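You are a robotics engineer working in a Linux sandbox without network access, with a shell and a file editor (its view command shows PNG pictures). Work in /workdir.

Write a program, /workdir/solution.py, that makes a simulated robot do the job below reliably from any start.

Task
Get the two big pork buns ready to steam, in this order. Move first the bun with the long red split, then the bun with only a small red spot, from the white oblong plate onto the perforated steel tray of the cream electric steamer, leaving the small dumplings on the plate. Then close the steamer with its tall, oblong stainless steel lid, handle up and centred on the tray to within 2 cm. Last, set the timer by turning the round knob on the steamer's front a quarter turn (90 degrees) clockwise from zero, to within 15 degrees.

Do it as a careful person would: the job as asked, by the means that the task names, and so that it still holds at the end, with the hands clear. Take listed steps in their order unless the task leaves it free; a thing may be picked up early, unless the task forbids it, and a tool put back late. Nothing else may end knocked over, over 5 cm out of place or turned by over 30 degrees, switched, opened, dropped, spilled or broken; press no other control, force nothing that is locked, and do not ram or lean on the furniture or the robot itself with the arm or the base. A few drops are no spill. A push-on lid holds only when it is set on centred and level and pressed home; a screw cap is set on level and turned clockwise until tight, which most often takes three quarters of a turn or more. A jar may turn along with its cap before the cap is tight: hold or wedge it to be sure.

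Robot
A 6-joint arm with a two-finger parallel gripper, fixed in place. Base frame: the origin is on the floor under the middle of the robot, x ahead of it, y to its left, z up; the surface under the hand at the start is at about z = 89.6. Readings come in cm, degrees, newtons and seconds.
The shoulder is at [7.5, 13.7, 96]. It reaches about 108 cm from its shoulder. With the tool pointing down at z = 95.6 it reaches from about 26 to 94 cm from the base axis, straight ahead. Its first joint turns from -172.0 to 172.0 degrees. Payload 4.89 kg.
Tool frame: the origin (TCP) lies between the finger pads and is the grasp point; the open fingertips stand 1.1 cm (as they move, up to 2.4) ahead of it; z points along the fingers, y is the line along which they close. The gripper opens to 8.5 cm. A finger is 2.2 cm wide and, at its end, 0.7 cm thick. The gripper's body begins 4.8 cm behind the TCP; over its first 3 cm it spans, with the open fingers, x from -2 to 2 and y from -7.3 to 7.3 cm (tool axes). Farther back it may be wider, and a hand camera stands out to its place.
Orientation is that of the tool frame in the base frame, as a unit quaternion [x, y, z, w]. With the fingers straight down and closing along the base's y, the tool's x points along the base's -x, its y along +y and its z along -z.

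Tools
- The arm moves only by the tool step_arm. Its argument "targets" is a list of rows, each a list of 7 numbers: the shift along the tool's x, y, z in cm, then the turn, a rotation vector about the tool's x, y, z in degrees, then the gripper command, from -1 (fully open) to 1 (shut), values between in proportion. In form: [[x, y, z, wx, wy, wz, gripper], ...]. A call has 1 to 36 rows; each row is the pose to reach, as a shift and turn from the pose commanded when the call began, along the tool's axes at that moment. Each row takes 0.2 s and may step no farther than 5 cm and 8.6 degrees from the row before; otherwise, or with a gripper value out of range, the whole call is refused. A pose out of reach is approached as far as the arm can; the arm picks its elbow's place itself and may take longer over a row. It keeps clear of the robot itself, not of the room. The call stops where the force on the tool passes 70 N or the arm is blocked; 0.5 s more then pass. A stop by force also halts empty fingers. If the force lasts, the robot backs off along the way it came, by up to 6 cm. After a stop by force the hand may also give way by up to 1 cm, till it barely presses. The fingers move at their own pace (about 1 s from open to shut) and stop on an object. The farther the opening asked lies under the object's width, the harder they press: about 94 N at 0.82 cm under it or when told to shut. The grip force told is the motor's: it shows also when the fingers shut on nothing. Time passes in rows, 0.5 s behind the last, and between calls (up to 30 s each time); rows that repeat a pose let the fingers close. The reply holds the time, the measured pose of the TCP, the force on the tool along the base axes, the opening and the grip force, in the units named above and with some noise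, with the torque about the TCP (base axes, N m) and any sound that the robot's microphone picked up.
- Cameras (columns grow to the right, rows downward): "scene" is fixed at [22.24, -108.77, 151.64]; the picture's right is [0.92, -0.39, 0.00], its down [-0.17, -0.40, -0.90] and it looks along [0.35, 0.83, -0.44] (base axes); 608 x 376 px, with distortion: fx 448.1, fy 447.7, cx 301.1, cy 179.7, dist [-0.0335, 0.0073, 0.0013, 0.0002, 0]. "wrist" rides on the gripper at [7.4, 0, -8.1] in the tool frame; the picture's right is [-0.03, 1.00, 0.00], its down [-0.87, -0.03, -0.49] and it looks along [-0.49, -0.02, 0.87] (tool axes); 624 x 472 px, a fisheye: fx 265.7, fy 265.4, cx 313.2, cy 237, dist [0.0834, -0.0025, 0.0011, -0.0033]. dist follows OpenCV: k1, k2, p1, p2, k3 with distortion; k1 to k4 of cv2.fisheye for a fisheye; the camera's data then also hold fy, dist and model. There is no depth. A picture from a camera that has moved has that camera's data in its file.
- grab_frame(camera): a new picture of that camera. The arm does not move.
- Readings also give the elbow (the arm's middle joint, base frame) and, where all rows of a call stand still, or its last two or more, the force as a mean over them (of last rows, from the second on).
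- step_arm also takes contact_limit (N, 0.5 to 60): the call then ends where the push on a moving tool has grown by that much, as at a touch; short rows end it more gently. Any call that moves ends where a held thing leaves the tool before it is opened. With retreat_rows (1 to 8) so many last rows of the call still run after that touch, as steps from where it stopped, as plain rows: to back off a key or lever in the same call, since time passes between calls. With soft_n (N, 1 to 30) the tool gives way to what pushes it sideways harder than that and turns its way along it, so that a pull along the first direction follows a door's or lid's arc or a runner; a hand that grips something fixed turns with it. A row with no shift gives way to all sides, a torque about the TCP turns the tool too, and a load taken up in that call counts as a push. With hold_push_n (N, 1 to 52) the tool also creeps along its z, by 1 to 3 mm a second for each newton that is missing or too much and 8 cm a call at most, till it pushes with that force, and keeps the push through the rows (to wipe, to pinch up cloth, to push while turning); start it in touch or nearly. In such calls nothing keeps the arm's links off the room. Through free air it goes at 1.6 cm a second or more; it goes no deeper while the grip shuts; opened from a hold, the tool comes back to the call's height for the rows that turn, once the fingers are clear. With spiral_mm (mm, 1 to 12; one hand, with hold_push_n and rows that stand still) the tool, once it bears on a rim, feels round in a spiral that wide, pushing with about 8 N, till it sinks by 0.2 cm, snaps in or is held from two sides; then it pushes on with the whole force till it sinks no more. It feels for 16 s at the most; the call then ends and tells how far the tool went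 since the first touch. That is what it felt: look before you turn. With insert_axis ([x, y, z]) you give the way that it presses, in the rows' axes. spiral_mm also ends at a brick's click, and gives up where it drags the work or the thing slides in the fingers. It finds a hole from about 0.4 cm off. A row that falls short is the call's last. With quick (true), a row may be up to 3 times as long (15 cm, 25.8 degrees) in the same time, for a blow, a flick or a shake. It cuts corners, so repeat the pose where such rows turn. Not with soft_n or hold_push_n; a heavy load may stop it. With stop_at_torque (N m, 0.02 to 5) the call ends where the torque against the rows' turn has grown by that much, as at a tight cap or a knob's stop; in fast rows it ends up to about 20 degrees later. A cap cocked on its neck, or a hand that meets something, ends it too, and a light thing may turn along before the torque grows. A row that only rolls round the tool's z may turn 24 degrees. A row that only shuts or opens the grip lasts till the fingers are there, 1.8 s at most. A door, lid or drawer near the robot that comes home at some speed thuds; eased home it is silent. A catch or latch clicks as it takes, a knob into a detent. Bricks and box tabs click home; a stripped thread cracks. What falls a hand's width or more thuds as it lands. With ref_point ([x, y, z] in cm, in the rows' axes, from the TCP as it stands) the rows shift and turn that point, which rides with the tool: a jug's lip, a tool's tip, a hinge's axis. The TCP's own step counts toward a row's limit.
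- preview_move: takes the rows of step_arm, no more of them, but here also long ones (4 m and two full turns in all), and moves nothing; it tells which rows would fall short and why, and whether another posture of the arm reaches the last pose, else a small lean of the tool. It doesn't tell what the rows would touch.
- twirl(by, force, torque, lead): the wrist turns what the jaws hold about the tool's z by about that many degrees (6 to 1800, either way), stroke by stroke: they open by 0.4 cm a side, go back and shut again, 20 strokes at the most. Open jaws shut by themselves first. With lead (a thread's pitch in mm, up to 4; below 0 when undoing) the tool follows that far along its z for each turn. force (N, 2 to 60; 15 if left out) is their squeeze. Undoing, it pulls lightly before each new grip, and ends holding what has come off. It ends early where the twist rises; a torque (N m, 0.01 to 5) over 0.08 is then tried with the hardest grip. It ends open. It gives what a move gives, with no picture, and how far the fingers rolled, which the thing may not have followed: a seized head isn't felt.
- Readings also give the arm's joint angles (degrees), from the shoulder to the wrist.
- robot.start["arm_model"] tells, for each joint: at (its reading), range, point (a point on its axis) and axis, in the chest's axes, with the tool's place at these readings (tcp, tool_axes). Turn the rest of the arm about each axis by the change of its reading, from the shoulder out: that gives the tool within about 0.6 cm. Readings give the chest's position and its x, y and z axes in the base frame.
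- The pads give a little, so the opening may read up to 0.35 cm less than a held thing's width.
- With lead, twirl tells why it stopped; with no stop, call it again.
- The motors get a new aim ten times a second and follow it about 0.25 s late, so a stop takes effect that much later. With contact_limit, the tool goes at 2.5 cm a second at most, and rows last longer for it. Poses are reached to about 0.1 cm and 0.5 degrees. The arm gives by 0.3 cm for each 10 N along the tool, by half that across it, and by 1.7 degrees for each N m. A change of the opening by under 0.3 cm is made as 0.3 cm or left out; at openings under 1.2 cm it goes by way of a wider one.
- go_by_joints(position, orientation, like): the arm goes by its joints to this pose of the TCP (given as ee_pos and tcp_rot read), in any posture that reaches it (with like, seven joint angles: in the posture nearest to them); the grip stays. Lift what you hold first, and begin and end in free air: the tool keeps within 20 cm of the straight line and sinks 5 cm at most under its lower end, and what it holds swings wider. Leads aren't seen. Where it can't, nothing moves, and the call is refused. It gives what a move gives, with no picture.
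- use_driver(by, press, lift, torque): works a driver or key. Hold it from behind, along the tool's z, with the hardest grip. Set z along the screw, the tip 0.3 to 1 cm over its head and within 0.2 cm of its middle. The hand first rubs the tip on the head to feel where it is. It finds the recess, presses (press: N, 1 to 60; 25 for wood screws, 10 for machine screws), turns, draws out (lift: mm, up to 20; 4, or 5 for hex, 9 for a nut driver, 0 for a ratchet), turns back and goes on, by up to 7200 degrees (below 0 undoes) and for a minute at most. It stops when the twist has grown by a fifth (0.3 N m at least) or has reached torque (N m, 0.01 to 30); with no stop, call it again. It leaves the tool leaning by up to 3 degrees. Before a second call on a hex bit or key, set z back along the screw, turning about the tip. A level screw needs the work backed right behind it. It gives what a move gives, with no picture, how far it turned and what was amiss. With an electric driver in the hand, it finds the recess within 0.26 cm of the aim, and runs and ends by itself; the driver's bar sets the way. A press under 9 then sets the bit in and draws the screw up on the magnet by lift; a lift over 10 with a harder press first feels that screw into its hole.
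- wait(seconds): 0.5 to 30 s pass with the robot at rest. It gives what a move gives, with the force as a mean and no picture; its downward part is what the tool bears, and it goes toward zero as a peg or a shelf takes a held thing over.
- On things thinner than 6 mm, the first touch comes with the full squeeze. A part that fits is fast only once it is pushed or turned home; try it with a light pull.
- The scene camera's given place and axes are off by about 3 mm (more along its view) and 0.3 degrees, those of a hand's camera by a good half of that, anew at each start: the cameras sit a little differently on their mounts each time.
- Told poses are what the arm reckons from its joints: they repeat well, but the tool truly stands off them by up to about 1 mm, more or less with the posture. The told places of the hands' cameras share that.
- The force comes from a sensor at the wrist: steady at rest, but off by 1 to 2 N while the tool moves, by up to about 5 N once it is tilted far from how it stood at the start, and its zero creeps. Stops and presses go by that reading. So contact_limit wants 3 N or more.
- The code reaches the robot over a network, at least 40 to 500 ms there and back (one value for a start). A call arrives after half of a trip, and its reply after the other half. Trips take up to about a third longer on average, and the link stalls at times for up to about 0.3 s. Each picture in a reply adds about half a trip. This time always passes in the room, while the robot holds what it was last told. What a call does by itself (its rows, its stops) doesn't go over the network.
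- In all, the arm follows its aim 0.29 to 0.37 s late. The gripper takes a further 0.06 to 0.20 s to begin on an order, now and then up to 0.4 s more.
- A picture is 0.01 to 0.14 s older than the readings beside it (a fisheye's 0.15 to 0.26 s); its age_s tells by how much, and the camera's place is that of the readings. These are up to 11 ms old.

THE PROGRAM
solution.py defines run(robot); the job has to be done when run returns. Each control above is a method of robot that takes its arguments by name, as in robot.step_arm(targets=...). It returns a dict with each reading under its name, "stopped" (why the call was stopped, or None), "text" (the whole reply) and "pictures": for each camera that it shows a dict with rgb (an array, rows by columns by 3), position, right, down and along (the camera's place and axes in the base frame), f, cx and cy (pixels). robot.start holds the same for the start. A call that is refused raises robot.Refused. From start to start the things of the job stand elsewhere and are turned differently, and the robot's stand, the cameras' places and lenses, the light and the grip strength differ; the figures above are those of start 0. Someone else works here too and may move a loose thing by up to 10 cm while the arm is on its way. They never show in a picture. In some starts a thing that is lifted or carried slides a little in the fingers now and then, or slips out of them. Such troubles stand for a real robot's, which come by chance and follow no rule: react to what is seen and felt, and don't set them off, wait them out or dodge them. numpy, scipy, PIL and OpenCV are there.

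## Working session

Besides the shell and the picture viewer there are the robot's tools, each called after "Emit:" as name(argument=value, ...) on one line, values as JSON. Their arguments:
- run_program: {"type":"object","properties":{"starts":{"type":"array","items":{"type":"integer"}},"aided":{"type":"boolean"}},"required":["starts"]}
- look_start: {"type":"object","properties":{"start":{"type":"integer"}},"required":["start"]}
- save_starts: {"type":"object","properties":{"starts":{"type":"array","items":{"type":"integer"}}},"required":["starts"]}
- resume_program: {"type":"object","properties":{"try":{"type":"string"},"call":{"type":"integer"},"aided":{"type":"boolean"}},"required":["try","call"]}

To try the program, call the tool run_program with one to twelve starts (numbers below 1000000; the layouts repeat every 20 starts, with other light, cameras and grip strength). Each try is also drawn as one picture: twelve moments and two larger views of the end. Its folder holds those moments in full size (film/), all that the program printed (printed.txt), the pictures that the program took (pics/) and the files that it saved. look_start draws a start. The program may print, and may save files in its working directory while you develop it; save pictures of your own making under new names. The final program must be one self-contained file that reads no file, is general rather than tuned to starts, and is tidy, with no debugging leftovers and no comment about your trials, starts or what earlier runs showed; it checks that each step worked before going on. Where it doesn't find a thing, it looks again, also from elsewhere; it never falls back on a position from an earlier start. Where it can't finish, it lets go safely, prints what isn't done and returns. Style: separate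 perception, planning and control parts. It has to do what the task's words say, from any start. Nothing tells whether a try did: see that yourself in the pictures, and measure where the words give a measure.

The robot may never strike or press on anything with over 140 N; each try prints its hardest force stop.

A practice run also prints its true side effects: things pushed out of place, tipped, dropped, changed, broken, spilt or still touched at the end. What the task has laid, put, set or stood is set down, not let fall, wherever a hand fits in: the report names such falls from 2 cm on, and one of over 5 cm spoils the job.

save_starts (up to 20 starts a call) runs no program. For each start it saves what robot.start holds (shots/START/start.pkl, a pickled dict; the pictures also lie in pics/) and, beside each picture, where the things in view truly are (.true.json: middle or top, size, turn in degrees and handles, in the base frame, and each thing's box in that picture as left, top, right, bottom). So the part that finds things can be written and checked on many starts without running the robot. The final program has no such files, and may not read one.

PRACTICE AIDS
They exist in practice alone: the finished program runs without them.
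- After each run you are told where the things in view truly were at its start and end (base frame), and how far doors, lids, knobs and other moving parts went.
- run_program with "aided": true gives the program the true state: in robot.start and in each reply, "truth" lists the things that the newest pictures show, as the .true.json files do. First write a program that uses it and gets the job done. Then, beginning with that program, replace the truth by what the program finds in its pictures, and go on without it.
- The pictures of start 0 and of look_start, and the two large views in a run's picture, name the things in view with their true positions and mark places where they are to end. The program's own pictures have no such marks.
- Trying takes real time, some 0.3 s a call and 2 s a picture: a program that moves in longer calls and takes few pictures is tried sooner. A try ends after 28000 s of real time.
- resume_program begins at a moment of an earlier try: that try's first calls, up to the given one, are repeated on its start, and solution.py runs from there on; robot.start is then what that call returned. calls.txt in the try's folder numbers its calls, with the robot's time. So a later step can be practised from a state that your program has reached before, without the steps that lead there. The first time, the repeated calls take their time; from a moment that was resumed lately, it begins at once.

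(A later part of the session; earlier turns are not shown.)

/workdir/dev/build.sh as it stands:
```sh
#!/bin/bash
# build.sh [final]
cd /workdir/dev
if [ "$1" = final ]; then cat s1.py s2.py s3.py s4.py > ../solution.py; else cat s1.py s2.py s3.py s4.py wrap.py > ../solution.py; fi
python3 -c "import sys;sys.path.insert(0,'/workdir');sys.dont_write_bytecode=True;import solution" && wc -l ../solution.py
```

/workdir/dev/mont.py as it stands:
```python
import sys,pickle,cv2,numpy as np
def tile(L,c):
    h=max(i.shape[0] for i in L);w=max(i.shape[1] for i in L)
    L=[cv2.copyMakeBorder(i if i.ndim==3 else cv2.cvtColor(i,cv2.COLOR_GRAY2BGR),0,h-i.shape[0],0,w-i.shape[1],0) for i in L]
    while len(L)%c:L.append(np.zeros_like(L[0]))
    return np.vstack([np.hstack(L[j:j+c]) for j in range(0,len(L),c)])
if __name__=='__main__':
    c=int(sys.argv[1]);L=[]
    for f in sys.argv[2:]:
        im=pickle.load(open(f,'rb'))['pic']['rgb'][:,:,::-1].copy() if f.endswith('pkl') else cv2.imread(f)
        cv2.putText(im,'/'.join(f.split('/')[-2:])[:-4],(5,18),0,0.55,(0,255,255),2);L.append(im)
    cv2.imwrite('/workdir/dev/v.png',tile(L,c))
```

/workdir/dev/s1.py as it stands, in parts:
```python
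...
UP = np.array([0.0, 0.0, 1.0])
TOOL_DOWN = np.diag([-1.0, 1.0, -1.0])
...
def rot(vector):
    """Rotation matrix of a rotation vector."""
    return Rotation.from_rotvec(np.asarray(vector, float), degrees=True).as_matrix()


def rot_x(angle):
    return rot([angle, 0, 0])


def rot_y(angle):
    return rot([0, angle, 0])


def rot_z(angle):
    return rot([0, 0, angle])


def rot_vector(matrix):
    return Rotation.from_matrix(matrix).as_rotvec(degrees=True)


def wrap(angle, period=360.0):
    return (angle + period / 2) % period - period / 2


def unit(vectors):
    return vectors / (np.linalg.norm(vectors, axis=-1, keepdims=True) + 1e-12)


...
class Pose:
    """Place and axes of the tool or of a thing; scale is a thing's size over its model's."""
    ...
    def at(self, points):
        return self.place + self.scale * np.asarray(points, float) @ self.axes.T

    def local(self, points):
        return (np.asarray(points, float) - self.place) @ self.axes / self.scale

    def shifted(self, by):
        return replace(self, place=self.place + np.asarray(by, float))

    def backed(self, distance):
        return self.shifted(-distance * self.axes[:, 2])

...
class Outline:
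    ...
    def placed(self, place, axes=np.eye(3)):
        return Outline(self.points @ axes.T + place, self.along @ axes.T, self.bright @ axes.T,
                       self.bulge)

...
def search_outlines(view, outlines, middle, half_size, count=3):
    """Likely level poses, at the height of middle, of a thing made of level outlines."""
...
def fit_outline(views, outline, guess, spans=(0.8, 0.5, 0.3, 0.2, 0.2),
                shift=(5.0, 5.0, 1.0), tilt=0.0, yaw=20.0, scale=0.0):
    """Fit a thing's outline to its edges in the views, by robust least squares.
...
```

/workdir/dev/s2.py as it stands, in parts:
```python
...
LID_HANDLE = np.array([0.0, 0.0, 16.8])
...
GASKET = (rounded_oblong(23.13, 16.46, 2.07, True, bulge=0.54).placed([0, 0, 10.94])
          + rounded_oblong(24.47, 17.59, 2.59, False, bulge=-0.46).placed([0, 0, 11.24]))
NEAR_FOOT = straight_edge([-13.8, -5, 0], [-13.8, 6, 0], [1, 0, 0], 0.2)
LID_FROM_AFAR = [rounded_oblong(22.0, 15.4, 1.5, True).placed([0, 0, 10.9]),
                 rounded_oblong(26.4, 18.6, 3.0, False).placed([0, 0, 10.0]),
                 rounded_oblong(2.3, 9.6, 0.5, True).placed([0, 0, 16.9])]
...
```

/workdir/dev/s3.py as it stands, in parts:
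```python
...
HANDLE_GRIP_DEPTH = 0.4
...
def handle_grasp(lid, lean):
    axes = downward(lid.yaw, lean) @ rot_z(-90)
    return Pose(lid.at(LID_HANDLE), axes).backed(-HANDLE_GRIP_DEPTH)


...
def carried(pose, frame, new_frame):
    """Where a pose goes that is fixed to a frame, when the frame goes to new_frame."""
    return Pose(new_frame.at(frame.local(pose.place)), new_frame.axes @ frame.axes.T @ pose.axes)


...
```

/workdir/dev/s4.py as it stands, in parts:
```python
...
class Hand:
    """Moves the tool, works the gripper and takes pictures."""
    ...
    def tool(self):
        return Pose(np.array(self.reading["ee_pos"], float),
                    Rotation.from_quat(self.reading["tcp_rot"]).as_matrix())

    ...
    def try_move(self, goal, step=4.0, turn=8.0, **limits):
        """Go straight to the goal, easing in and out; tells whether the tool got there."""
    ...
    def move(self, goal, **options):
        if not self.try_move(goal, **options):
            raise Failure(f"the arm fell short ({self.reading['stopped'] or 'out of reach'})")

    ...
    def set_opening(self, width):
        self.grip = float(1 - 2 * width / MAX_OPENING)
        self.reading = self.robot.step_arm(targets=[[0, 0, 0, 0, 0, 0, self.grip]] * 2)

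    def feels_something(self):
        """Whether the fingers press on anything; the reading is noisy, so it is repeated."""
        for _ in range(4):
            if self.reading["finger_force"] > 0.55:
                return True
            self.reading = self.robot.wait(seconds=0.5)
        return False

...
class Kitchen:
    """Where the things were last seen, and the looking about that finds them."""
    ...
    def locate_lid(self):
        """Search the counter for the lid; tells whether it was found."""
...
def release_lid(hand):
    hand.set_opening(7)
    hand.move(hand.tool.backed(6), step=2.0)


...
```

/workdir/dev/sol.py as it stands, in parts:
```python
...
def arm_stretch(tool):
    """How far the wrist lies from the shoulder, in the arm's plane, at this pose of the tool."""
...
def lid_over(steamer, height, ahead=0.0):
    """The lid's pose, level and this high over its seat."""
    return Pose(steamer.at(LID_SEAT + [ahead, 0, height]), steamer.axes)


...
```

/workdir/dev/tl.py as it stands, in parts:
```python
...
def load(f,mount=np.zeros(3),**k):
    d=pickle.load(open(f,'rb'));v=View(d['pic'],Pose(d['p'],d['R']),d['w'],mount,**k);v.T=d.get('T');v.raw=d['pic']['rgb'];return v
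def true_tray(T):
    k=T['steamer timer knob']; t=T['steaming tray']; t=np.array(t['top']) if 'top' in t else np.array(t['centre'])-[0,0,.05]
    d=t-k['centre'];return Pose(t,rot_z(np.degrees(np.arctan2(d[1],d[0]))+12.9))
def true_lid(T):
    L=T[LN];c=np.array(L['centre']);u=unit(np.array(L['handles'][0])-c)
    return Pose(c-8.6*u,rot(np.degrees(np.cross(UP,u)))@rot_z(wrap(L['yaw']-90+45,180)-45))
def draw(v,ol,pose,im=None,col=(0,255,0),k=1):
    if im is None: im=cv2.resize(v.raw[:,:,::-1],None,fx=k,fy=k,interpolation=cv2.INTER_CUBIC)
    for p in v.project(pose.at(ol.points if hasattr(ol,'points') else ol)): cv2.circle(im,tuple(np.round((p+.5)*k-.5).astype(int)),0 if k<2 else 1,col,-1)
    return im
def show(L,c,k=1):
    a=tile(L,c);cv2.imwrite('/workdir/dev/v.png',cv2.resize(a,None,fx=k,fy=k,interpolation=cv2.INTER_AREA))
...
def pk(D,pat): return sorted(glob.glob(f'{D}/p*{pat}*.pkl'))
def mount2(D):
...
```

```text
  File "solution.py", line 1085, in timer_reading
    steamer = measure_panel([view], kitchen.steamer)
  File "solution.py", line 1154, in f
    _sup.clear(); r = g(*a, **k)
                      ~^^^^^^^^^
  File "solution.py", line 401, in measure_panel
    return best_fit(view, PANEL, [steamer], 0.7, spans=(1.2, 0.6, 0.3, 0.2, 0.2),
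  File "solution.py", line 375, in best_fit
    fits = [fit_outline([view], outline, guess, **limits) for guess in guesses]
            ~~~~~~~~~~~^^^^^^^^^^^^^^^^^^^^^^^^^^^^^^^^^^
  File "solution.py", line 1150, in fit_outline
    r = _fit(*a, **k); _sup.append(r.support); return r
  File "solution.py", line 326, in fit_outline
    matches = [match_edges(view, outline, moved(x), span) for view in views]
               ~~~~~~~~~~~^^^^^^^^^^^^^^^^^^^^^^^^^^^^^^^
  File "solution.py", line 274, in match_edges
    local = outline.seen_from(pose.local(view.place))
                                         ^^^^^^^^^^
AttributeError: 'list' object has no attribute 'place'

start 38: the program crashed; ended at 191 s after 105 calls; force stops 0; side effects: none; picture: runs/008_start38/film.png
truly, at the start (base frame, cm): split pork bun middle [68.3, -31.7, 91.4]; steaming tray top [85.0, -9.3, 101.8], turned 88.0 degrees; round pork bun middle [74.2, -32.0, 91.3]; stainless steel steamer lid middle [40.2, -46.8, 97.7], turned -2.0 degrees; steamer timer knob middle [69.3, -5.1, 96.4], turned to 0.0 degrees (shut 0.0, open 270.0)
truly, at the end (base frame, cm): stainless steel steamer lid middle [85.0, -9.3, 109.4], turned 88.0 degrees; steamer timer knob middle [69.1, -5.0, 96.4], turned to 0.0 degrees (shut 0.0, open 270.0); keep-warm button middle [69.7, -10.3, 94.6], slid to -0.0 (shut 0.0, open 0.2); start button middle [69.6, -13.8, 94.6], slid to -0.0 (shut 0.0, open 0.2); food steamer middle [84.8, -9.2, 95.3], turned -92.0 degrees; blue-striped tea towel middle [87.8, -8.8, 89.2], its own corners [[64.2, 6.1, 89.2], [64.3, 5.5, 89.3], [112.3, 4.5, 89.3], [112.2, 4.8, 89.2]], 51% lying open; top left unit drawer middle [59.6, -20.4, 76.1], slid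 to 0.0 (shut 0.0, open 47.5); left reheat button middle [81.4, -31.1, 94.3], slid to -0.0 (shut 0.0, open 0.2); left browning dial middle [80.8, -32.1, 99.9], turned to 48.0 degrees (shut 0.0, open 240.0); oblong dumpling plate middle [71.5, -36.6, 90.2], turned -90.0 degrees; shumai dumpling middle [70.7, -37.1, 90.9]; left frozen button middle [81.4, -34.3, 94.3], slid to -0.0 (shut 0.0, open 0.2); shumai dumpling middle [68.3, -39.2, 90.8]; shumai dumpling middle [74.7, -37.7, 90.7]; baking paper middle [71.3, -38.9, 89.8], its own corners [[65.9, -31.1, 89.9], [66.1, -46.6, 90.4], [76.6, -46.6, 90.1], [76.5, -31.1, 89.7]], 100% lying open; shumai dumpling middle [71.3, -40.5, 90.9]
truly, parts that move: steamer timer knob turns from 0 (shut) to 270 (open) degrees: 0 at the start, 0 to 0 on the way, 0 at the end; keep-warm button slides from 0 (shut) to 2 (open) mm: -0 at the start, -0 to -0 on the way, -0 at the end; start button slides from 0 (shut) to 2 (open) mm: -0 at the start, -0 to -0 on the way, -0 at the end; left browning dial turns from 0 (shut) to 240 (open) degrees: 48 at the start, 48 to 48 on the way, 48 at the end; left reheat button slides from 0 (shut) to 2 (open) mm: -0 at the start, -0 to -0 on the way, -0 at the end; left toaster lever slides from 0 (shut) to 64 (open) mm: -0 at the start, -0 to -0 on the way, -0 at the end; left frozen button slides from 0 (shut) to 2 (open) mm: -0 at the start, -0 to -0 on the way, -0 at the end; left stop button slides from 0 (shut) to 2 (open) mm: -0 at the start, -0 to -0 on the way, -0 at the end
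Done: move the bun with the long split onto the tray
Done: move the bun with the small spot onto the tray
Done: close the steamer
Traceback (most recent call last):
  File "solution.py", line 1189, in run
    try: _run(_Proxy(robot))
         ~~~~^^^^^^^^^^^^^^^
  File "solution.py", line 1126, in run
    steps[0][1]()
    ~~~~~~~~~~~^^
  File "solution.py", line 1122, in <lambda>
    ("set the timer", lambda: set_timer(kitchen))]
                              ~~~~~~~~~^^^^^^^^^
  File "solution.py", line 1109, in set_timer
    while abs(missing := TIMER_GOAL - timer_reading(kitchen)) > 7:
                                      ~~~~~~~~~~~~~^^^^^^^^^
  File "solution.py", line 1085, in timer_reading
    steamer = measure_panel([view], kitchen.steamer)
  File "solution.py", line 1154, in f
    _sup.clear(); r = g(*a, **k)
                      ~^^^^^^^^^
  File "solution.py", line 401, in measure_panel
    return best_fit(view, PANEL, [steamer], 0.7, spans=(1.2, 0.6, 0.3, 0.2, 0.2),
  File "solution.py", line 375, in best_fit
    fits = [fit_outline([view], outline, guess, **limits) for guess in guesses]
            ~~~~~~~~~~~^^^^^^^^^^^^^^^^^^^^^^^^^^^^^^^^^^
  File "solution.py", line 1150, in fit_outline
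    r = _fit(*a, **k); _sup.append(r.support); return r
  File "solution.py", line 326, in fit_outline
    matches = [match_edges(view, outline, moved(x), span) for view in views]
               ~~~~~~~~~~~^^^^^^^^^^^^^^^^^^^^^^^^^^^^^^^
  File "solution.py", line 274, in match_edges
    local = outline.seen_from(pose.local(view.place))
                                         ^^^^^^^^^^
AttributeError: 'list' object has no attribute 'place'
```

```bash
cd /workdir/dev; sed -i 's/measure_panel(\[view\]/measure_panel(view/' s4.py; ./build.sh
cat > lg.sh <<'E'
#!/bin/bash
# lg.sh RUNDIR from_call to_call : compact log
awk -v a=$2 -v b=$3 '/^[0-9]/{c=$1} c>=a&&c<=b' /workdir/runs/$1/log.txt | grep -v -E "mount|TRUE (oblong|steaming|steamer t)" | sed -E 's/ step t / /; s/ +/ /g; s/[,'"'"']//g; s/stopped in row/STOP/; s/^[0-9]+ [a-z_]+:[0-9]+ PIC (p[0-9]+).*/\1/; s/:[0-9]+ / /' | cut -c1-135
E
chmod +x lg.sh; ./lg.sh 008_start28 26 125 | grep -v -E "^[0-9]+ (look_at|sees_bun|lid_from|release)" | head -n 110
```

```text
1191 ../solution.py
26 pick_bun 44.9 [ 70.8 -26.79 94.03] F [0.6 0.0 1.0] w 7.24 ff 0.1 
p07
 fit_bun B([ 70.72 -26.69 92.85] r3.15 l1.37 m0.0) 
29 pick_bun 48.7 [ 70.8 -26.79 94.06] F [0.9 0.0 1.7] w 4.44 ff 1.7 
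30 pick_bun 51.0 [ 70.74 -26.73 98.04] F [0.6 0.1 -0.9] w 4.44 ff 1.6 
31 place_bun 53.8 [ 70.71 -26.7 110.86] F [0.7 1.1 -0.8] w 4.44 ff 1.0 
32 place_bun 57.6 [ 73.08 -3.28 110.87] F [-0.2 -0.3 -0.3] w 4.44 ff 0.9 
33 place_bun 60.4 [ 86.61 -1.93 108.54] F [0.6 -0.3 -0.5] w 4.44 ff 0.7 
34 place_bun 63.6 [ 86.63 -1.99 106.1 ] F [0.5 -0.1 1.5] w 4.44 ff 1.5 
35 place_bun 65.6 [ 86.63 -1.99 106.1 ] F [0.0 -0.3 0.6] w 7.56 ff 0.1 
36 place_bun 67.8 [ 85.35 -2.14 111.92] F [0.1 -0.2 -0.3] w 7.56 ff 0.0 
 TRUE split pork bun {centre: [86.9 -1.9 104.9]}
p08
 track_steamer P([ 84.1 -2.23 103.35] y5.5 t0.0) s1.00
 find_buns [B([ 86.74 -1.87 104.95] r3.15 l1.56 m3.1) B([ 76.43 -26.04 92.85] r2.95 l1.44 m1.0)] 
p09
 find_buns [B([ 76.34 -26.3 92.85] r2.96 l1.33 m1.0)] 
45 pick_bun 81.3 [ 73.91 -26.54 114.65] F [0.3 0.6 0.1] w 8.5 ff 0.1 
46 pick_bun 83.5 [ 73.81 -26.54 105.78] F [0.8 -0.4 -0.1] w 8.5 ff 0.1 
47 pick_bun 87.3 [ 75.18 -26.41 99.43] F [-0.6 -0.1 0.3] w 8.5 ff 0.1 
p10
 fit_bun B([ 76.23 -26.53 92.85] r2.99 l1.18 m0.0) 
50 pick_bun 91.0 [ 75.18 -26.4 99.43] F [-0.8 -0.1 0.3] w 6.72 ff 0.1 
51 pick_bun 93.2 [ 75.56 -26.59 96.96] F [-0.7 0.4 0.1] w 6.72 ff 0.1 
52 pick_bun 96.5 [ 76.23 -26.51 94.1 ] F [-0.4 0.5 1.5] w 6.72 ff 0.0 
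p11
 fit_bun B([ 76.22 -26.27 92.85] r2.87 l1.35 m0.0) 
55 pick_bun 104.5 [ 76.24 -26.51 94.04] F [0.1 0.0 1.7] w 3.95 ff 1.8 
56 pick_bun 106.7 [ 75.41 -26.6 97.97] F [0.0 -0.3 -0.3] w 3.95 ff 0.6 
57 place_bun 109.7 [ 72.78 -26.77 110.84] F [-0.1 -0.5 -0.7] w 3.95 ff 0.8 
58 place_bun 113.5 [ 73.28 -3.32 110.84] F [0.3 -0.6 -0.2] w 3.95 ff 1.3 
59 place_bun 115.7 [ 79.13 -2.72 108.51] F [-1.4 0.6 0.0] w 3.95 ff 1.0 
60 place_bun 118.9 [ 79.13 -2.7 106.13] F [0.0 0.4 1.7] w 3.95 ff 1.7 
61 place_bun 120.8 [ 79.13 -2.69 106.06] F [-0.1 -0.3 1.2] w 7.03 ff 0.0 
62 place_bun 122.8 [ 77.87 -2.87 111.96] F [0.2 -0.1 -0.4] w 7.03 ff 0.1 
 TRUE round pork bun {centre: [79.5 -2.6 104.8]}
p12
 track_steamer P([ 84.1 -2.23 103.35] y5.5 t0.0) s0.99
 find_buns [B([ 86.79 -1.89 104.95] r3.15 l1.53 m3.1) B([ 79.28 -2.87 104.95] r2.94 l1.68 m1.1)] 
p13
 measure_lid P([ 51.63 -47.17 90.66] y-85.3 t0.2) s0.93
72 pick_lid 139.3 [ 51.59 -45.76 111.31] F [1.1 0.7 0.3] w 8.5 ff 0.0 
p14
 measure_lid P([ 51.67 -47.14 90.65] y-85.2 t0.2) s0.89
75 pick_lid 143.2 [ 51.6 -45.76 111.32] F [1.3 0.5 0.4] w 6.05 ff 0.1 
76 pick_lid 146.2 [ 51.64 -47.31 107.07] F [1.3 -0.1 1.0] w 6.05 ff 0.0 
p15
 measure_lid P([ 51.67 -47.16 90.66] y-85.2 t0.6) s0.84
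79 pick_lid 150.6 [ 51.64 -47.3 107.08] F [1.7 -0.9 0.2] w 2.24 ff 87.5 
80 place_lid 152.5 [ 51.66 -47.36 109.06] F [1.8 -0.2 -6.2] w 2.24 ff 87.5 
81 place_lid 155.8 [ 51.72 -47.35 125.75] F [0.7 0.0 -5.4] w 2.2 ff 87.8 
82 place_lid 161.8 [ 52.23 -5.26 125.83] F [0.0 0.2 -4.6] w 2.2 ff 88.1 
 TRUE stainless steel {centre: [50.7 -5.3 117.7] yaw: 95.0 tilt: 11}
p16
 track_steamer P([ 84.1 -2.23 103.35] y5.5 t0.0) s0.89
85 place_lid 168.1 [ 82.07 -2.34 125.75] F [-1.0 0.4 -5.0] w 2.17 ff 87.5 
 TRUE split pork bun {centre: [104.6 -1.3 92.6]}
 TRUE round pork bun {centre: [94.0 -1.3 104.7]}
 TRUE stainless steel {centre: [80.2 -2.5 117.6] yaw: 96.0 tilt: 14}
p17
 measure_held_lid None s0.54
88 place_lid 172.3 [ 83.99 -2.32 123.01] F [-3.1 0.1 1.5] w 2.17 ff 87.6 
 TRUE round pork bun {centre: [96.9 -0.9 104.6]}
 TRUE stainless steel {centre: [82.2 -2.4 114.9] yaw: 96.0 tilt: 14}
p18
 measure_held_lid None s0.56
91 place_lid 175.9 [ 84.07 -2.32 122.94] F [-0.6 0.1 -3.4] w 2.17 ff 87.6 STOP 3: the force on the tool changed by as much a
92 place_lid 177.7 [ 84.04 -2.32 122.91] F [-2.0 -0.3 -1.0] w 2.17 ff 87.8 STOP 4: the force on the tool changed by as much a
93 place_lid 179.2 [ 84.16 -2.2 123.73] F [-0.1 0.4 -5.9] w 2.17 ff 87.4 
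 TRUE round pork bun {centre: [98.0 -0.9 104.6]}
 TRUE stainless steel {centre: [82.2 -2.3 115.6] yaw: 95.0 tilt: 14}
p19
 measure_held_lid None s0.54
96 place_lid 183.0 [ 84.01 -2.29 122.94] F [-1.1 0.6 -0.3] w 2.17 ff 88.1 
 TRUE stainless steel {centre: [82.3 -2.4 114.8] yaw: 96.0 tilt: 13}
p20
 measure_held_lid None s0.55
99 place_lid 186.9 [ 84.01 -2.26 122.81] F [-1.5 0.6 -1.2] w 2.17 ff 88.4 STOP 5: the force on the tool changed by as much a
100 place_lid 188.6 [ 83.96 -2.27 122.87] F [-1.9 1.3 0.1] w 2.17 ff 87.8 STOP 4: the force on the tool changed by as much a
101 place_lid 190.2 [ 84.12 -2.28 123.61] F [-0.3 0.4 -5.0] w 2.17 ff 88.0 
 TRUE stainless steel {centre: [82.3 -2.3 115.5] yaw: 96.0 tilt: 14}
p21
 measure_held_lid None s0.59
104 place_lid 193.8 [ 84.03 -2.22 122.99] F [-1.9 0.8 -2.5] w 2.17 ff 87.6 
 TRUE stainless steel {centre: [82.3 -2.3 114.8] yaw: 95.0 tilt: 13}
p22
 measure_held_lid None s0.58
107 place_lid 197.6 [ 84.01 -2.25 122.8 ] F [-3.0 0.0 0.7] w 2.17 ff 87.7 STOP 4: the force on the tool changed by as much a
108 place_lid 199.4 [ 83.96 -2.26 122.8 ] F [-3.1 0.4 -1.0] w 2.17 ff 87.0 STOP 5: the force on the tool changed by as much a
109 place_lid 201.2 [ 84.26 -2.26 123.65] F [-0.4 0.1 -5.3] w 2.17 ff 87.7 
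110 lower_and_let_go 202.8 [ 84.25 -2.27 123.06] F [-0.3 -0.5 -3.8] w 2.17 ff 87.7 STOP 3: the force on the tool changed by as much a
 TRUE stainless steel {centre: [80.6 -2.3 111.7] yaw: 95.0 tilt: 1}
p23
 measure_lid None s0.34
 find_lid None s0.41
117 locate_lid 216.8 [ 54.6 -46.01 129.07] F [0.8 0.4 -0.1] w 8.5 ff 0.0 
118 locate_lid 218.5 [ 54.61 -45.99 128.67] F [0.7 -0.6 0.3] w 8.5 ff 0.1 
p24
 find_lid None s0.29
121 locate_lid 222.4 [ 54.61 -46.01 128.93] F [-0.5 -0.1 0.8] w 8.5 ff 0.1 
122 locate_lid 225.2 [ 54.56 -19.92 128.87] F [0.6 -0.6 -0.3] w 8.5 ff 0.1 
123 locate_lid 226.9 [ 54.58 -20.03 128.7 ] F [0.1 0.2 0.5] w 8.5 ff 0.1 
p25
 find_lid None s0.43
```

```bash
cd /workdir/dev
for d in ../runs/00[78]*; do echo -n "${d: -7} "; grep -E "TRUE stainless" $d/log.txt | tail -n +2 | sed -E "s/.*, ([0-9.]+)\], .*tilt': ([0-9]+).*/\2/" | tr '\n' ' '; grep -E "place_lid.* step" $d/log.txt | sed -E 's/.* w ([0-9.]+) ff ([0-9]+).*/\1/' | uniq | tr '\n' ' '; grep -E "place_lid.* step" $d/log.txt | head -2 | tail -1| sed -E 's/.*, ([-0-9.]+)\] w.* ff ([0-9]+).*/W\1 ff\2/'; done
cat > t18.py <<'E'
from tl import *
import json
def truth(i):
    T={}
    for f in glob.glob(f'/workdir/shots/{i}/pics/*.true.json'):
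        for x in json.load(open(f))['things']:T[x['name']]=x
    return T
if __name__=='__main__':
  for i in (3,0,1,11,14,16,19,2,10):
    s=true_tray(truth(i));h=lid_over(s,2).at(LID_HANDLE)
    print(i,s.place,*[np.array([arm_stretch(Pose(h,s.axes@rot_y(-f)@rot_x(t)@TOOL_DOWN@rot_z(-90))) for t in (0,-45,-60,45,60)]).round(1) for f in (0,10)])
E
python3 t18.py
```

```text
_start3 3 3 1 0 2.24 2.2 W-10.9 ff21
start33 1 6 1 0 0 2.23 2.2 W-7.6 ff77
start42 1 2 1 0 0 2.21 W-15.1 ff58
start20 5 5 1 0 2.24 2.21 W-8.6 ff79
start21 6 10 1 0 2.21 W-4.6 ff82
start24 2 3 1 0 2.26 W-11.5 ff55
start26 5 5 3 3 0 0 2.23 W-8.7 ff72
start27 4 5 0 0 2.23 2.2 W-6.8 ff91
start28 11 14 14 14 13 14 13 1 2.24 2.2 2.17 W-5.4 ff87
start29 3 3 1 0 2.24 2.2 W-15.4 ff91
start32 2 2 1 0 2.23 2.2 W-7.5 ff19
start34 1 1 0 0 2.2 W-7.7 ff66
start35 0 0 0 1 0 2.26 W-8.4 ff21
start36 0 3 3 4 0 2.23 W-3.8 ff84
start38 0 0 0 0 2.24 W-18.8 ff83
3 [ 82.3 -13.6 101.8] [81.8 78.4 76.9 83.1 84. ] [77.2 75.  74.2 79.6 81.4]
0 [ 84.1   1.1 102.3] [82.6 79.6 78.2 83.5 84.2] [78.  76.1 75.5 80.  81.6]
1 [ 86.8 -10.3 102.4] [85.4 81.2 79.4 87.6 88.6] [80.9 77.8 76.8 84.1 86.1]
11 [ 87.4   4.  103.4] [86.  83.5 82.3 86.4 86.9] [81.4 80.  79.5 82.8 84.2]
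14 [ 87.6 -18.1 102.1] [87.  83.2 81.6 88.8 89.8] [82.5 79.8 79.  85.3 87.2]
16 [ 88.7 -14.1 103.2] [87.9 83.4 81.4 90.3 91.4] [83.4 80.  78.9 86.8 88.9]
19 [ 90.2  -1.8 103.5] [88.3 85.5 84.2 89.  89.6] [83.8 82.1 81.5 85.4 86.9]
2 [ 90.5 -12.3 102.1] [88.5 85.1 83.5 90.  90.9] [84.  81.7 80.9 86.5 88.3]
10 [ 91.    4.6 101.9] [88.2 85.3 84.  89.1 89.8] [83.6 81.9 81.3 85.5 87.2]
```

```bash
cd /workdir/dev; cat > exp1.py <<'E'


def run(robot):
    np.set_printoptions(precision=2, suppress=True, linewidth=200)
    f = open('log.txt', 'w')
    k = Kitchen(Hand(robot)); h = k.hand
    def true():
        t = robot.grab_frame(camera='wrist')['truth']; t = t.get('things') if isinstance(t, dict) else t
        L = [x for x in t if x['name'].startswith('stainless')][0]
        c = np.array(L['centre']); u = unit(np.array(L['handles'][0]) - c)
        return Pose(c - 8.6 * u, rot(np.degrees(np.cross(UP, u))) @ rot_z(wrap(L['yaw'] - 45, 180) - 45))
    k.locate_lid()
    for lean, depth, w in ((20, 0, 0), (20, .4, 0), (20, -.5, 0), (20, .4, 1.9), (0, 0, 0), (8, 0, 0), (14, 0, 0), (26, 0, 0), (32, 0, 0), (42, 0, 0), (20, 0, 0)):
        l = true(); g = handle_grasp(l, lean).backed(HANDLE_GRIP_DEPTH - depth)
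        h.move(g.backed(5)); h.set_opening(5); h.move(g, step=1); h.set_opening(w)
        print('lean', lean, 'depth', depth, 'ask', w, 'w', h.opening, 'ff', h.reading['finger_force'], end=' ', file=f)
        def rep():
            p = true(); print('| %.0f z%.1f w%.2f' % (rot_vector(rot_z(-p.yaw) @ p.axes)[1], h.tool.local(p.at(LID_HANDLE))[2], h.opening), end=' ', file=f); return p
        h.move(g.shifted(2 * UP), step=1); h.move(g.shifted(18 * UP), step=2); rep()
        h.move(Pose(g.place + [0, 35, 18], rot_z(70) @ g.axes), step=2.5, turn=4); rep()
        h.reading = robot.wait(seconds=8); rep()
        h.move(g.shifted(8 * UP), step=2.5, turn=4); p = rep()
        print(file=f, flush=True)
        t = h.tool
        h.move(carried(t, p, l.shifted(2 * UP))); h.try_move(carried(t, p, l.shifted(-UP)), contact_limit=6)
        release_lid(h)
E
cat s1.py s2.py s3.py s4.py exp1.py > ../solution.py
```

```text
(no output)
```

Emit:
run_program(starts=[28,21], aided=true)

```text
start 28: the program crashed; ended at 191 s after 82 calls; force stops 0; side effects: none; picture: runs/009_start28/film.png
truly, at the start (base frame, cm): split pork bun middle [70.7, -26.7, 92.8]; steaming tray top [84.2, -2.2, 103.3], turned 96.0 degrees; round pork bun middle [76.5, -26.2, 92.7]; stainless steel steamer lid middle [51.7, -47.1, 99.2], turned 5.0 degrees; steamer timer knob middle [68.0, -0.1, 97.9], turned to 0.0 degrees (shut 0.0, open 270.0)
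truly, at the end (base frame, cm): split pork bun middle [70.7, -26.7, 92.8]; steaming tray top [84.2, -2.2, 103.3], turned 96.0 degrees; round pork bun middle [76.5, -26.2, 92.7]; stainless steel steamer lid middle [52.0, -47.4, 99.2], turned 3.0 degrees; steamer timer knob middle [68.0, -0.1, 97.9], turned to 0.0 degrees (shut 0.0, open 270.0); shumai dumpling middle [72.1, -38.1, 92.3]; shumai dumpling middle [71.6, -34.0, 92.3]; shumai dumpling middle [74.9, -38.6, 92.2]; shumai dumpling middle [74.8, -34.9, 92.4]; shumai dumpling middle [73.8, -31.6, 92.3]; dutch oven lid middle [82.8, -62.6, 106.3], turned -46.0 degrees; baking paper middle [74.5, -33.4, 91.2], its own corners [[68.2, -26.4, 91.2], [70.6, -41.7, 92.0], [80.8, -40.4, 91.4], [78.7, -24.9, 91.2]], 100% lying open; shumai dumpling middle [78.2, -38.1, 92.3]; right browning dial middle [85.7, -41.5, 101.4], turned to 48.0 degrees (shut 0.0, open 240.0); oblong dumpling plate middle [74.5, -31.1, 91.7], turned -82.0 degrees; shumai dumpling middle [78.8, -35.0, 92.3]
truly, parts that move: steamer timer knob turns from 0 (shut) to 270 (open) degrees: 0 at the start, 0 to 0 on the way, 0 at the end; right browning dial turns from 0 (shut) to 240 (open) degrees: 48 at the start, 48 to 48 on the way, 48 at the end; left browning dial turns from 0 (shut) to 240 (open) degrees: 48 at the start, 48 to 48 on the way, 48 at the end; start button slides from 0 (shut) to 2 (open) mm: -0 at the start, -0 to -0 on the way, -0 at the end; keep-warm button slides from 0 (shut) to 2 (open) mm: -0 at the start, -0 to -0 on the way, -0 at the end
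Traceback (most recent call last):
  File "solution.py", line 1150, in run
    h.move(g.shifted(2 * UP), step=1); h.move(g.shifted(18 * UP), step=2); rep()
                                       ~~~~~~^^^^^^^^^^^^^^^^^^^^^^^^^^^^
  File "solution.py", line 790, in move
    raise Failure(f"the arm fell short ({self.reading['stopped'] or 'out of reach'})")
<run_path>.Failure: the arm fell short (stopped in row 6: the held thing left the tool; the commanded pose is now the measured one)

start 21: the program crashed; ended at 383 s after 180 calls; force stops 0; side effects: steamer lid is still touched; steamer lid does not stay where it was left; picture: runs/009_start21/film.png
truly, at the start (base frame, cm): split pork bun middle [70.7, -33.1, 92.0]; steaming tray top [86.8, -10.3, 102.4], turned 89.0 degrees; round pork bun middle [76.5, -33.3, 91.8]; stainless steel steamer lid middle [48.9, -46.6, 98.3], turned 2.0 degrees; steamer timer knob middle [71.0, -6.4, 97.0], turned to 0.0 degrees (shut 0.0, open 270.0)
truly, at the end (base frame, cm): split pork bun middle [70.7, -33.1, 92.0]; steaming tray top [86.8, -10.3, 102.4], turned 89.0 degrees; round pork bun middle [76.5, -33.3, 91.8]; stainless steel steamer lid middle [49.8, -51.6, 100.7], turned -6.0 degrees; steamer timer knob middle [71.0, -6.4, 97.0], turned to 0.0 degrees (shut 0.0, open 270.0); shumai dumpling middle [70.8, -44.6, 91.4]; shumai dumpling middle [70.8, -40.5, 91.4]; shumai dumpling middle [73.9, -41.7, 91.5]; shumai dumpling middle [73.2, -38.4, 91.4]; baking paper middle [73.8, -40.2, 90.3], its own corners [[68.2, -32.5, 90.4], [68.8, -48.1, 90.8], [79.3, -47.8, 90.6], [78.8, -32.2, 90.3]], 100% lying open; oblong dumpling plate middle [74.0, -37.9, 90.8], turned -88.0 degrees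; shumai dumpling middle [77.8, -42.2, 91.4]; shumai dumpling middle [77.1, -38.8, 91.3]; dutch oven lid middle [78.8, -70.2, 105.4], turned -52.0 degrees; right browning dial middle [83.9, -49.6, 100.4], turned to 48.0 degrees (shut 0.0, open 240.0); dutch oven middle [78.8, -70.2, 98.8], turned -52.0 degrees
truly, parts that move: steamer timer knob turns from 0 (shut) to 270 (open) degrees: 0 at the start, 0 to 0 on the way, 0 at the end; right browning dial turns from 0 (shut) to 240 (open) degrees: 48 at the start, 48 to 48 on the way, 48 at the end; left browning dial turns from 0 (shut) to 240 (open) degrees: 48 at the start, 48 to 48 on the way, 48 at the end; keep-warm button slides from 0 (shut) to 2 (open) mm: -0 at the start, -0 to -0 on the way, -0 at the end; start button slides from 0 (shut) to 2 (open) mm: -0 at the start, -0 to -0 on the way, -0 at the end; right frozen button slides from 0 (shut) to 2 (open) mm: -0 at the start, -0 to -0 on the way, -0 at the end; left stop button slides from 0 (shut) to 2 (open) mm: -0 at the start, -0 to -0 on the way, -0 at the end; right stop button slides from 0 (shut) to 2 (open) mm: -0 at the start, -0 to -0 on the way, -0 at the end
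Traceback (most recent call last):
  File "solution.py", line 1156, in run
    h.move(carried(t, p, l.shifted(2 * UP))); h.try_move(carried(t, p, l.shifted(-UP)), contact_limit=6)
    ~~~~~~^^^^^^^^^^^^^^^^^^^^^^^^^^^^^^^^^^
  File "solution.py", line 790, in move
    raise Failure(f"the arm fell short ({self.reading['stopped'] or 'out of reach'})")
<run_path>.Failure: the arm fell short (stopped in row 7: the arm was blocked; the commanded pose is now the measured one)
```

```bash
cd /workdir; cat runs/009*/log.txt; dev/build.sh
```

```text
lean 20 depth 0 ask 0 w 2.24 ff 81.0 | 1 z0.0 w2.24 | 12 z0.2 w2.21 | 11 z0.2 w2.21 | 22 z0.3 w2.08 
lean 20 depth 0.4 ask 0 w 2.24 ff 81.1 | 4 z-0.2 w2.21 | 6 z-0.2 w2.21 | 6 z-0.2 w2.21 | 10 z-0.0 w2.21 
lean 20 depth -0.5 ask 0 w 2.24 ff 82.0 | 5 z0.6 w2.24 | 4 z0.6 w2.24 | 4 z0.6 w2.24 | 6 z0.7 w2.24 
lean 20 depth 0.4 ask 1.9 w 2.24 ff 38.4 | 0 z-0.3 w2.24 | 0 z-0.3 w2.24 | 0 z-0.3 w2.24 | 0 z-0.3 w2.24 
lean 0 depth 0 ask 0 w 2.24 ff 82.1 | -2 z0.8 w2.24 | -2 z0.8 w2.24 | -2 z0.8 w2.24 | -2 z0.7 w2.24 
lean 8 depth 0 ask 0 w 2.28 ff 82.3 | -0 z0.0 w2.28 | 1 z0.1 w2.28 | 0 z0.1 w2.28 | 0 z0.0 w2.28 
lean 14 depth 0 ask 0 w 2.28 ff 81.4 | -0 z0.1 w2.28 | 0 z0.0 w2.28 | 0 z0.1 w2.28 | 1 z0.1 w2.28 
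lean 26 depth 0 ask 0 w 2.21 ff 81.7 | 0 z0.0 w2.21 | 1 z-0.0 w2.21 | 1 z-0.0 w2.21 | 1 z0.0 w2.21 
lean 32 depth 0 ask 0 w 2.21 ff 81.9 | 0 z0.1 w2.21 | 0 z0.1 w2.21 | 0 z0.1 w2.21 | 8 z0.2 w2.11 
lean 42 depth 0 ask 0 w 2.08 ff 81.8 | 38 z-1.3 w1.29 | 38 z-1.3 w1.29 | 38 z-1.3 w1.29 | 37 z-1.6 w1.25 
lean 20 depth 0 ask 0 w 2.24 ff 88.2 | 1 z0.1 w2.24 | 0 z0.1 w2.24 | 0 z0.0 w2.24 | 1 z0.1 w2.24 
lean 20 depth 0.4 ask 0 w 2.24 ff 87.5 | 0 z-0.4 w2.24 | 2 z-0.3 w2.20 | 2 z-0.3 w2.20 | 3 z-0.3 w2.20 
lean 20 depth -0.5 ask 0 w 2.24 ff 87.7 | 5 z0.7 w2.24 | 4 z0.6 w2.24 | 5 z0.7 w2.24 | 8 z0.8 w2.20 
lean 20 depth 0.4 ask 1.9 w 2.24 ff 28.8 | 0 z-0.4 w2.24 | 1 z-0.4 w2.24 | 1 z-0.4 w2.24 | 4 z0.1 w2.20 
lean 0 depth 0 ask 0 w 2.24 ff 87.5 1191 ../solution.py
```

```bash
cd /workdir/dev
./lg.sh 008_start26 64 88 | grep -v -E "^p[0-9]" | cut -c1-100; for d in 007_start3 007_start33 007_start42; do echo $d; grep -c "feels" ../runs/$d/log.txt; grep -E "None|stopped" ../runs/$d/log.txt | cut -c1-40; done
cat > t19.py <<'E'
from tl import *
D='/workdir/runs/008_start28';m=mount2(D);L=[]
ol=(GASKET + NEAR_FOOT).placed(-LID_HANDLE)
for f in pk(D,'')[16:19]+pk(D,'')[23:24]:
    v=load(f,m);Q=true_lid(v.T);H=replace(Q,place=Q.at(LID_HANDLE))
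    print(f[-20:],[(a,round(fit_outline([v],ol,replace(H,axes=H.axes@rot_y(a)),shift=(0.3, 1, 1), tilt=5.0, yaw=2.0).support,2)) for a in (-7,-5,-3,0,3,5)])
    L.append(draw(v,ol,H)[60:400,120:624])
show(L,2)
E
python3 t19.py
```

```text
64 place_bun 107.0 [ 71.67 2.04 111.22] F [-0.3 -0.2 -0.2] w 3.96 ff 1.1 
65 place_bun 108.9 [ 77.53 2.51 108.98] F [-0.5 -0.2 -0.2] w 3.96 ff 0.5 
66 feels_something wait t 110.0 [ 77.52 2.51 108.99] F [-1.0 -0.1 -0.1] w 3.96 ff 0.8 
67 place_bun 112.9 [ 77.5 2.6 106.42] F [-1.1 -0.1 1.5] w 3.96 ff 1.0 
68 place_bun 114.6 [ 77.49 2.61 106.33] F [-0.6 -0.8 0.1] w 7.03 ff 0.0 
69 place_bun 116.5 [ 76.29 2.49 112.25] F [-0.1 -0.1 -0.3] w 7.03 ff 0.1 
70 look_at_tray 117.9 [ 76.29 2.51 114.94] F [-0.1 -0.2 -0.2] w 7.03 ff 0.0 
71 look_at_tray 119.4 [ 78.56 2.74 121.74] F [-0.6 0.1 -0.4] w 7.03 ff 0.0 
72 look_at_tray 120.9 [ 78.63 2.66 121.73] F [-0.6 -0.1 0.1] w 8.52 ff 0.0 
 TRUE round pork bun {centre: [77.7 2.6 104.9]}
 track_steamer P([ 82.51 3.06 103.69] y5.4 t0.0) s1.00
 find_buns [B([ 85.35 3.28 105.29] r3.15 l1.61 m3.0) B([ 77.63 2.47 105.29] r2.87 l1.62 m1.0)] 
75 lid_from_above 126.7 [ 47.02 -55.89 114.82] F [-0.4 0.1 0.4] w 8.52 ff 0.1 
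76 lid_from_above 128.1 [ 47.15 -55.92 114.82] F [-0.8 0.3 0.8] w 8.52 ff 0.0 
 measure_lid P([ 46.88 -58.57 90.9 ] y-94.6 t0.7) s0.94
79 pick_lid 131.0 [ 46.97 -56.97 111.56] F [-0.5 0.7 1.3] w 8.52 ff 0.1 
 measure_lid P([ 46.92 -58.57 90.85] y-94.6 t0.8) s0.91
82 pick_lid 134.0 [ 46.97 -56.95 111.56] F [0.0 0.6 1.4] w 6.05 ff 0.0 
83 pick_lid 136.8 [ 46.81 -58.49 107.25] F [-0.2 0.9 0.4] w 6.05 ff 0.0 
 measure_lid P([ 46.92 -58.56 90.86] y-94.5 t0.9) s0.87
86 pick_lid 140.2 [ 46.81 -58.49 107.3 ] F [0.0 -0.6 1.7] w 2.23 ff 72.4 
87 place_lid 141.9 [ 46.84 -58.5 109.25] F [-0.7 0.4 -8.3] w 2.23 ff 72.3 
88 place_lid 144.8 [ 46.82 -58.5 126.11] F [0.1 -0.1 -8.7] w 2.23 ff 72.8 
007_start3
0
    measure_mount None s0.80
    measure_mount None s0.76
91 place_lid:1051 step t 171.3 [ 82.47 -
92 lower_and_let_go:1061 step t 172.7 [ 
007_start33
1
92 place_lid:1051 step t 164.9 [ 84.82  
93 lower_and_let_go:1061 step t 166.1 [ 
007_start42
0
    measure_mount None s0.82
92 place_lid:1051 step t 154.4 [ 90.65 -
93 lower_and_let_go:1061 step t 155.6 [ 
28/p16_place_lid.pkl [(-7, 0.41), (-5, 0.44), (-3, 0.64), (0, 0.76), (3, 0.76), (5, 0.75)]
rt28/p17_measure.pkl [(-7, 0.42), (-5, 0.41), (-3, 0.6), (0, 0.89), (3, 0.89), (5, 0.63)]
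rt28/p18_measure.pkl [(-7, 0.41), (-5, 0.42), (-3, 0.61), (0, 0.9), (3, 0.89), (5, 0.61)]
3_lid_from_above.pkl [(-7, 0.49), (-5, 0.55), (-3, 0.94), (0, 0.94), (3, 0.94), (5, 0.94)]
```

View /workdir/dev/v.png

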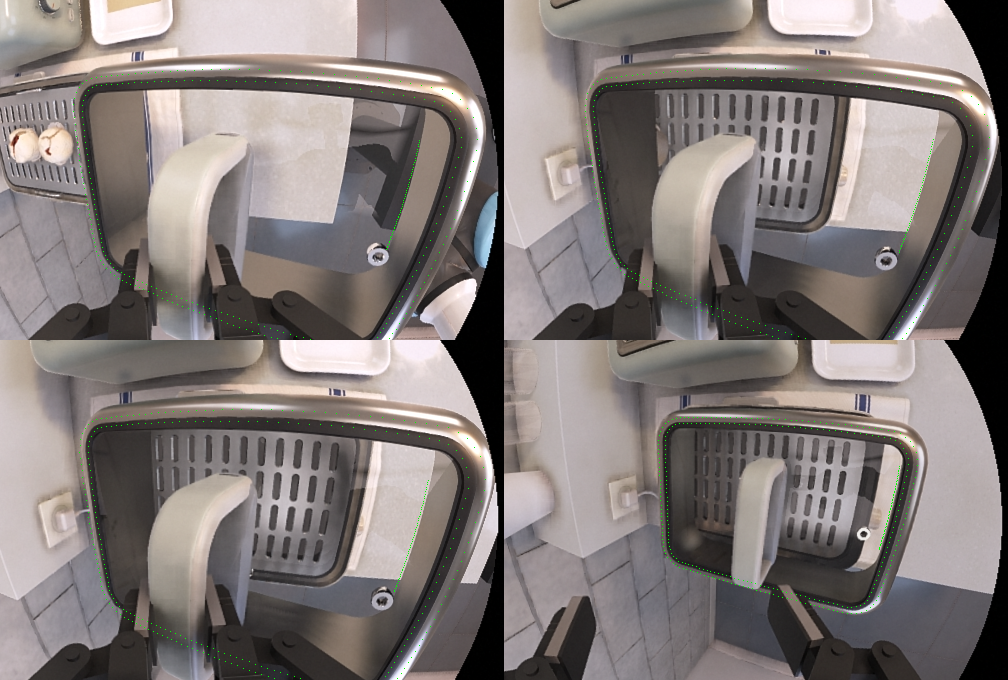

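```bash
cd /workdir/dev; ./lg.sh 008_start26 1 63 | grep -E "find_buns|fit_bun|TRUE .*bun|STOP|feels|None|pick_bun.* w [34]" | cut -c1-125; echo; ./lg.sh 007_start3 88 116 | grep -E "measure|read_|STOP|turn_knob|TRUE stain" | cut -c1-110; grep mount ../runs/008_start26/log.txt | tr -d '\n' | sed 's/ *measure_mount//g'
```

```text
 TRUE split pork bun {centre: [68.8 -21.4 93.1]}
 TRUE round pork bun {centre: [74.6 -20.9 92.9]}
 find_lid None s0.63
 find_lid None s0.38
 find_buns [B([ 69.06 -21.57 93.19] r3.13 l1.36 m2.5) B([ 74.82 -21.1 93.19] r2.86 l1.32 m0.8)] 
 find_buns [B([ 69.02 -21.39 93.19] r3.12 l1.43 m2.2) B([ 74.69 -20.96 93.19] r2.93 l1.30 m0.9)] 
 find_buns [B([ 69.02 -21.4 93.19] r3.12 l1.41 m2.2) B([ 74.69 -20.95 93.19] r2.91 l1.33 m0.9)] 
 fit_bun B([ 69.01 -21.47 93.19] r3.15 l1.32 m0.0) 
 fit_bun B([ 68.92 -21.45 93.19] r3.10 l1.36 m0.0) 
35 pick_bun 54.2 [ 69.01 -21.44 94.46] F [-0.8 0.5 1.1] w 4.44 ff 0.9 
36 pick_bun 56.3 [ 68.99 -21.43 98.36] F [0.0 0.1 -0.8] w 4.44 ff 0.9 
 TRUE split pork bun {centre: [85.3 3.2 105.1]}
 find_buns [B([ 85.37 3.31 105.29] r3.15 l1.60 m3.0) B([ 74.84 -20.68 93.19] r2.96 l1.51 m1.0)] 
 find_buns [B([ 74.64 -20.94 93.19] r2.93 l1.46 m0.9)] 
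 fit_bun B([ 74.43 -21.09 93.19] r2.96 l1.28 m0.0) 
 fit_bun B([ 74.23 -20.9 93.19] r2.85 l1.43 m0.0) 
61 pick_bun 99.1 [ 74.43 -21.01 94.41] F [-0.1 -0.3 1.0] w 3.96 ff 0.9 
62 pick_bun 101.0 [ 73.53 -21.16 98.33] F [-0.2 -0.3 -0.3] w 3.96 ff 0.9 

 measure_held_lid P([ 82.1 -13.53 104.9 ] y-5.5 t0.5) s0.83
91 place_lid 171.3 [ 82.47 -13.47 117.49] F [0.3 -0.6 -6.7] w 2.2 ff 20.9 STOP 12: the force on the tool chang
92 lower_and_let_go 172.7 [ 82.47 -13.52 117.49] F [-0.3 0.1 -6.9] w 2.2 ff 20.9 STOP 2: the force on the tool
 TRUE stainless steel {centre: [82.4 -13.6 109.4] yaw: 84.0 tilt: 0}
 measure_lid P([ 82.46 -13.58 100.9 ] y-5.6 t0.7) s0.93
 measure_panel P([ 82.02 -13.4 102.12] y-5.5 t0.0) s1.00
 read_timer -1.17 
105 turn_knob 203.7 [61.55 -7.62 96.89] F [-1.3 0.0 1.7] w 5.0 ff 0.1 
106 turn_knob 206.5 [64.67 -7.96 96.87] F [-1.1 -0.3 1.5] w 5.0 ff 0.0 
107 turn_knob 208.2 [64.64 -7.86 96.79] F [-3.2 4.2 1.3] w 3.04 ff 4.5 
108 turn_knob 213.4 [64.67 -8.5 96.92] F [-3.2 -4.0 1.7] w 3.04 ff 5.2 
109 turn_knob 215.6 [64.66 -8.54 96.92] F [-0.9 0.0 1.5] w 5.04 ff 0.1 
110 turn_knob 217.6 [61.23 -8.38 97.36] F [-0.9 -0.4 1.6] w 5.04 ff 0.0 
 measure_panel P([ 81.98 -13.35 102.16] y-5.5 t0.0) s0.99
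 read_timer 71.87 
114 turn_knob 223.7 [61.49 -7.65 96.92] F [-1.3 -0.2 1.4] w 5.04 ff 0.1 
115 turn_knob 226.5 [64.67 -7.95 96.94] F [-1.5 -0.3 1.4] w 5.04 ff 0.0 
116 turn_knob 228.3 [64.66 -7.98 96.96] F [-1.7 -1.7 1.8] w 3.04 ff 3.9 
 [ 0.27  0.01 -0.13] s0.99 [ 0.28  0.04 -0.16] s1.00 [ 0.3   0.04 -0.15] s0.99 None s0.82 [ 0.27  0.03 -0.15] s0.99 [ 0.27  0.02 -0.18] s0.97 None s0.78 None s0.80 [ 0.27  0.03 -0.17] s0.99 [ 0.29  0.04 -0.13] s1.00
```

```bash
cd /workdir/dev; grep -h "find_lid" ../runs/00[78]*/log.txt | awk '{print $NF}' | tr '\n' ' '; cat > t20.py <<'E'
from tl import *
D='/workdir/runs/008_start26';m=mount2(D);L=[]
for f,mid in zip(pk(D,'locate_lid'),((46,-46),(46,-20),(42,-62))):
    v=load(f,m);Q=true_lid(v.T)
    g=search_outlines(v,LID_FROM_AFAR,[*mid,91],30)
    print([(x.place-Q.place,x.yaw,round(fit_outline([v],GASKET,x,tilt=2).support,2)) for x in g],Q.yaw,fit_outline([v],GASKET,Q,tilt=2).support)
    L.append(draw(v,GASKET,Q)[:330])
show(L[::2],2)
E
python3 t20.py
```

```text
s0.95 s0.94 s0.99 s0.99 s0.91 s0.98 s0.63 s0.38 s0.98 s0.95 s0.92 s0.41 s0.29 s0.43 s0.29 s0.37 s0.43 s0.99 s0.96 s0.96 s1.00 s0.89 s0.86 s0.97 [(array([-0.7,  0.4,  0.2]), 84.0, 0.6), (array([ 1.3, -0. ,  0.2]), 84.0, 0.63), (array([-4.7, -2.8,  0.2]), -3.0000000000000004, 0.29)] -95.0 0.9872611464968153
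[(array([26.5, 48. ,  0.2]), -81.0, 0.38), (array([ 8.1, 60.8,  0.2]), -84.0, 0.18), (array([25.3, 64.4,  0.2]), 87.0, 0.25)] -95.0 0.9965277777777778
[(array([-0.3, -0. ,  0.2]), 81.0, 0.98), (array([-2.3,  0.4,  0.2]), 84.0, 0.39), (array([-3.5,  3.2,  0.2]), -6.000000000000001, 0.41)] -95.0 0.9808917197452229
```

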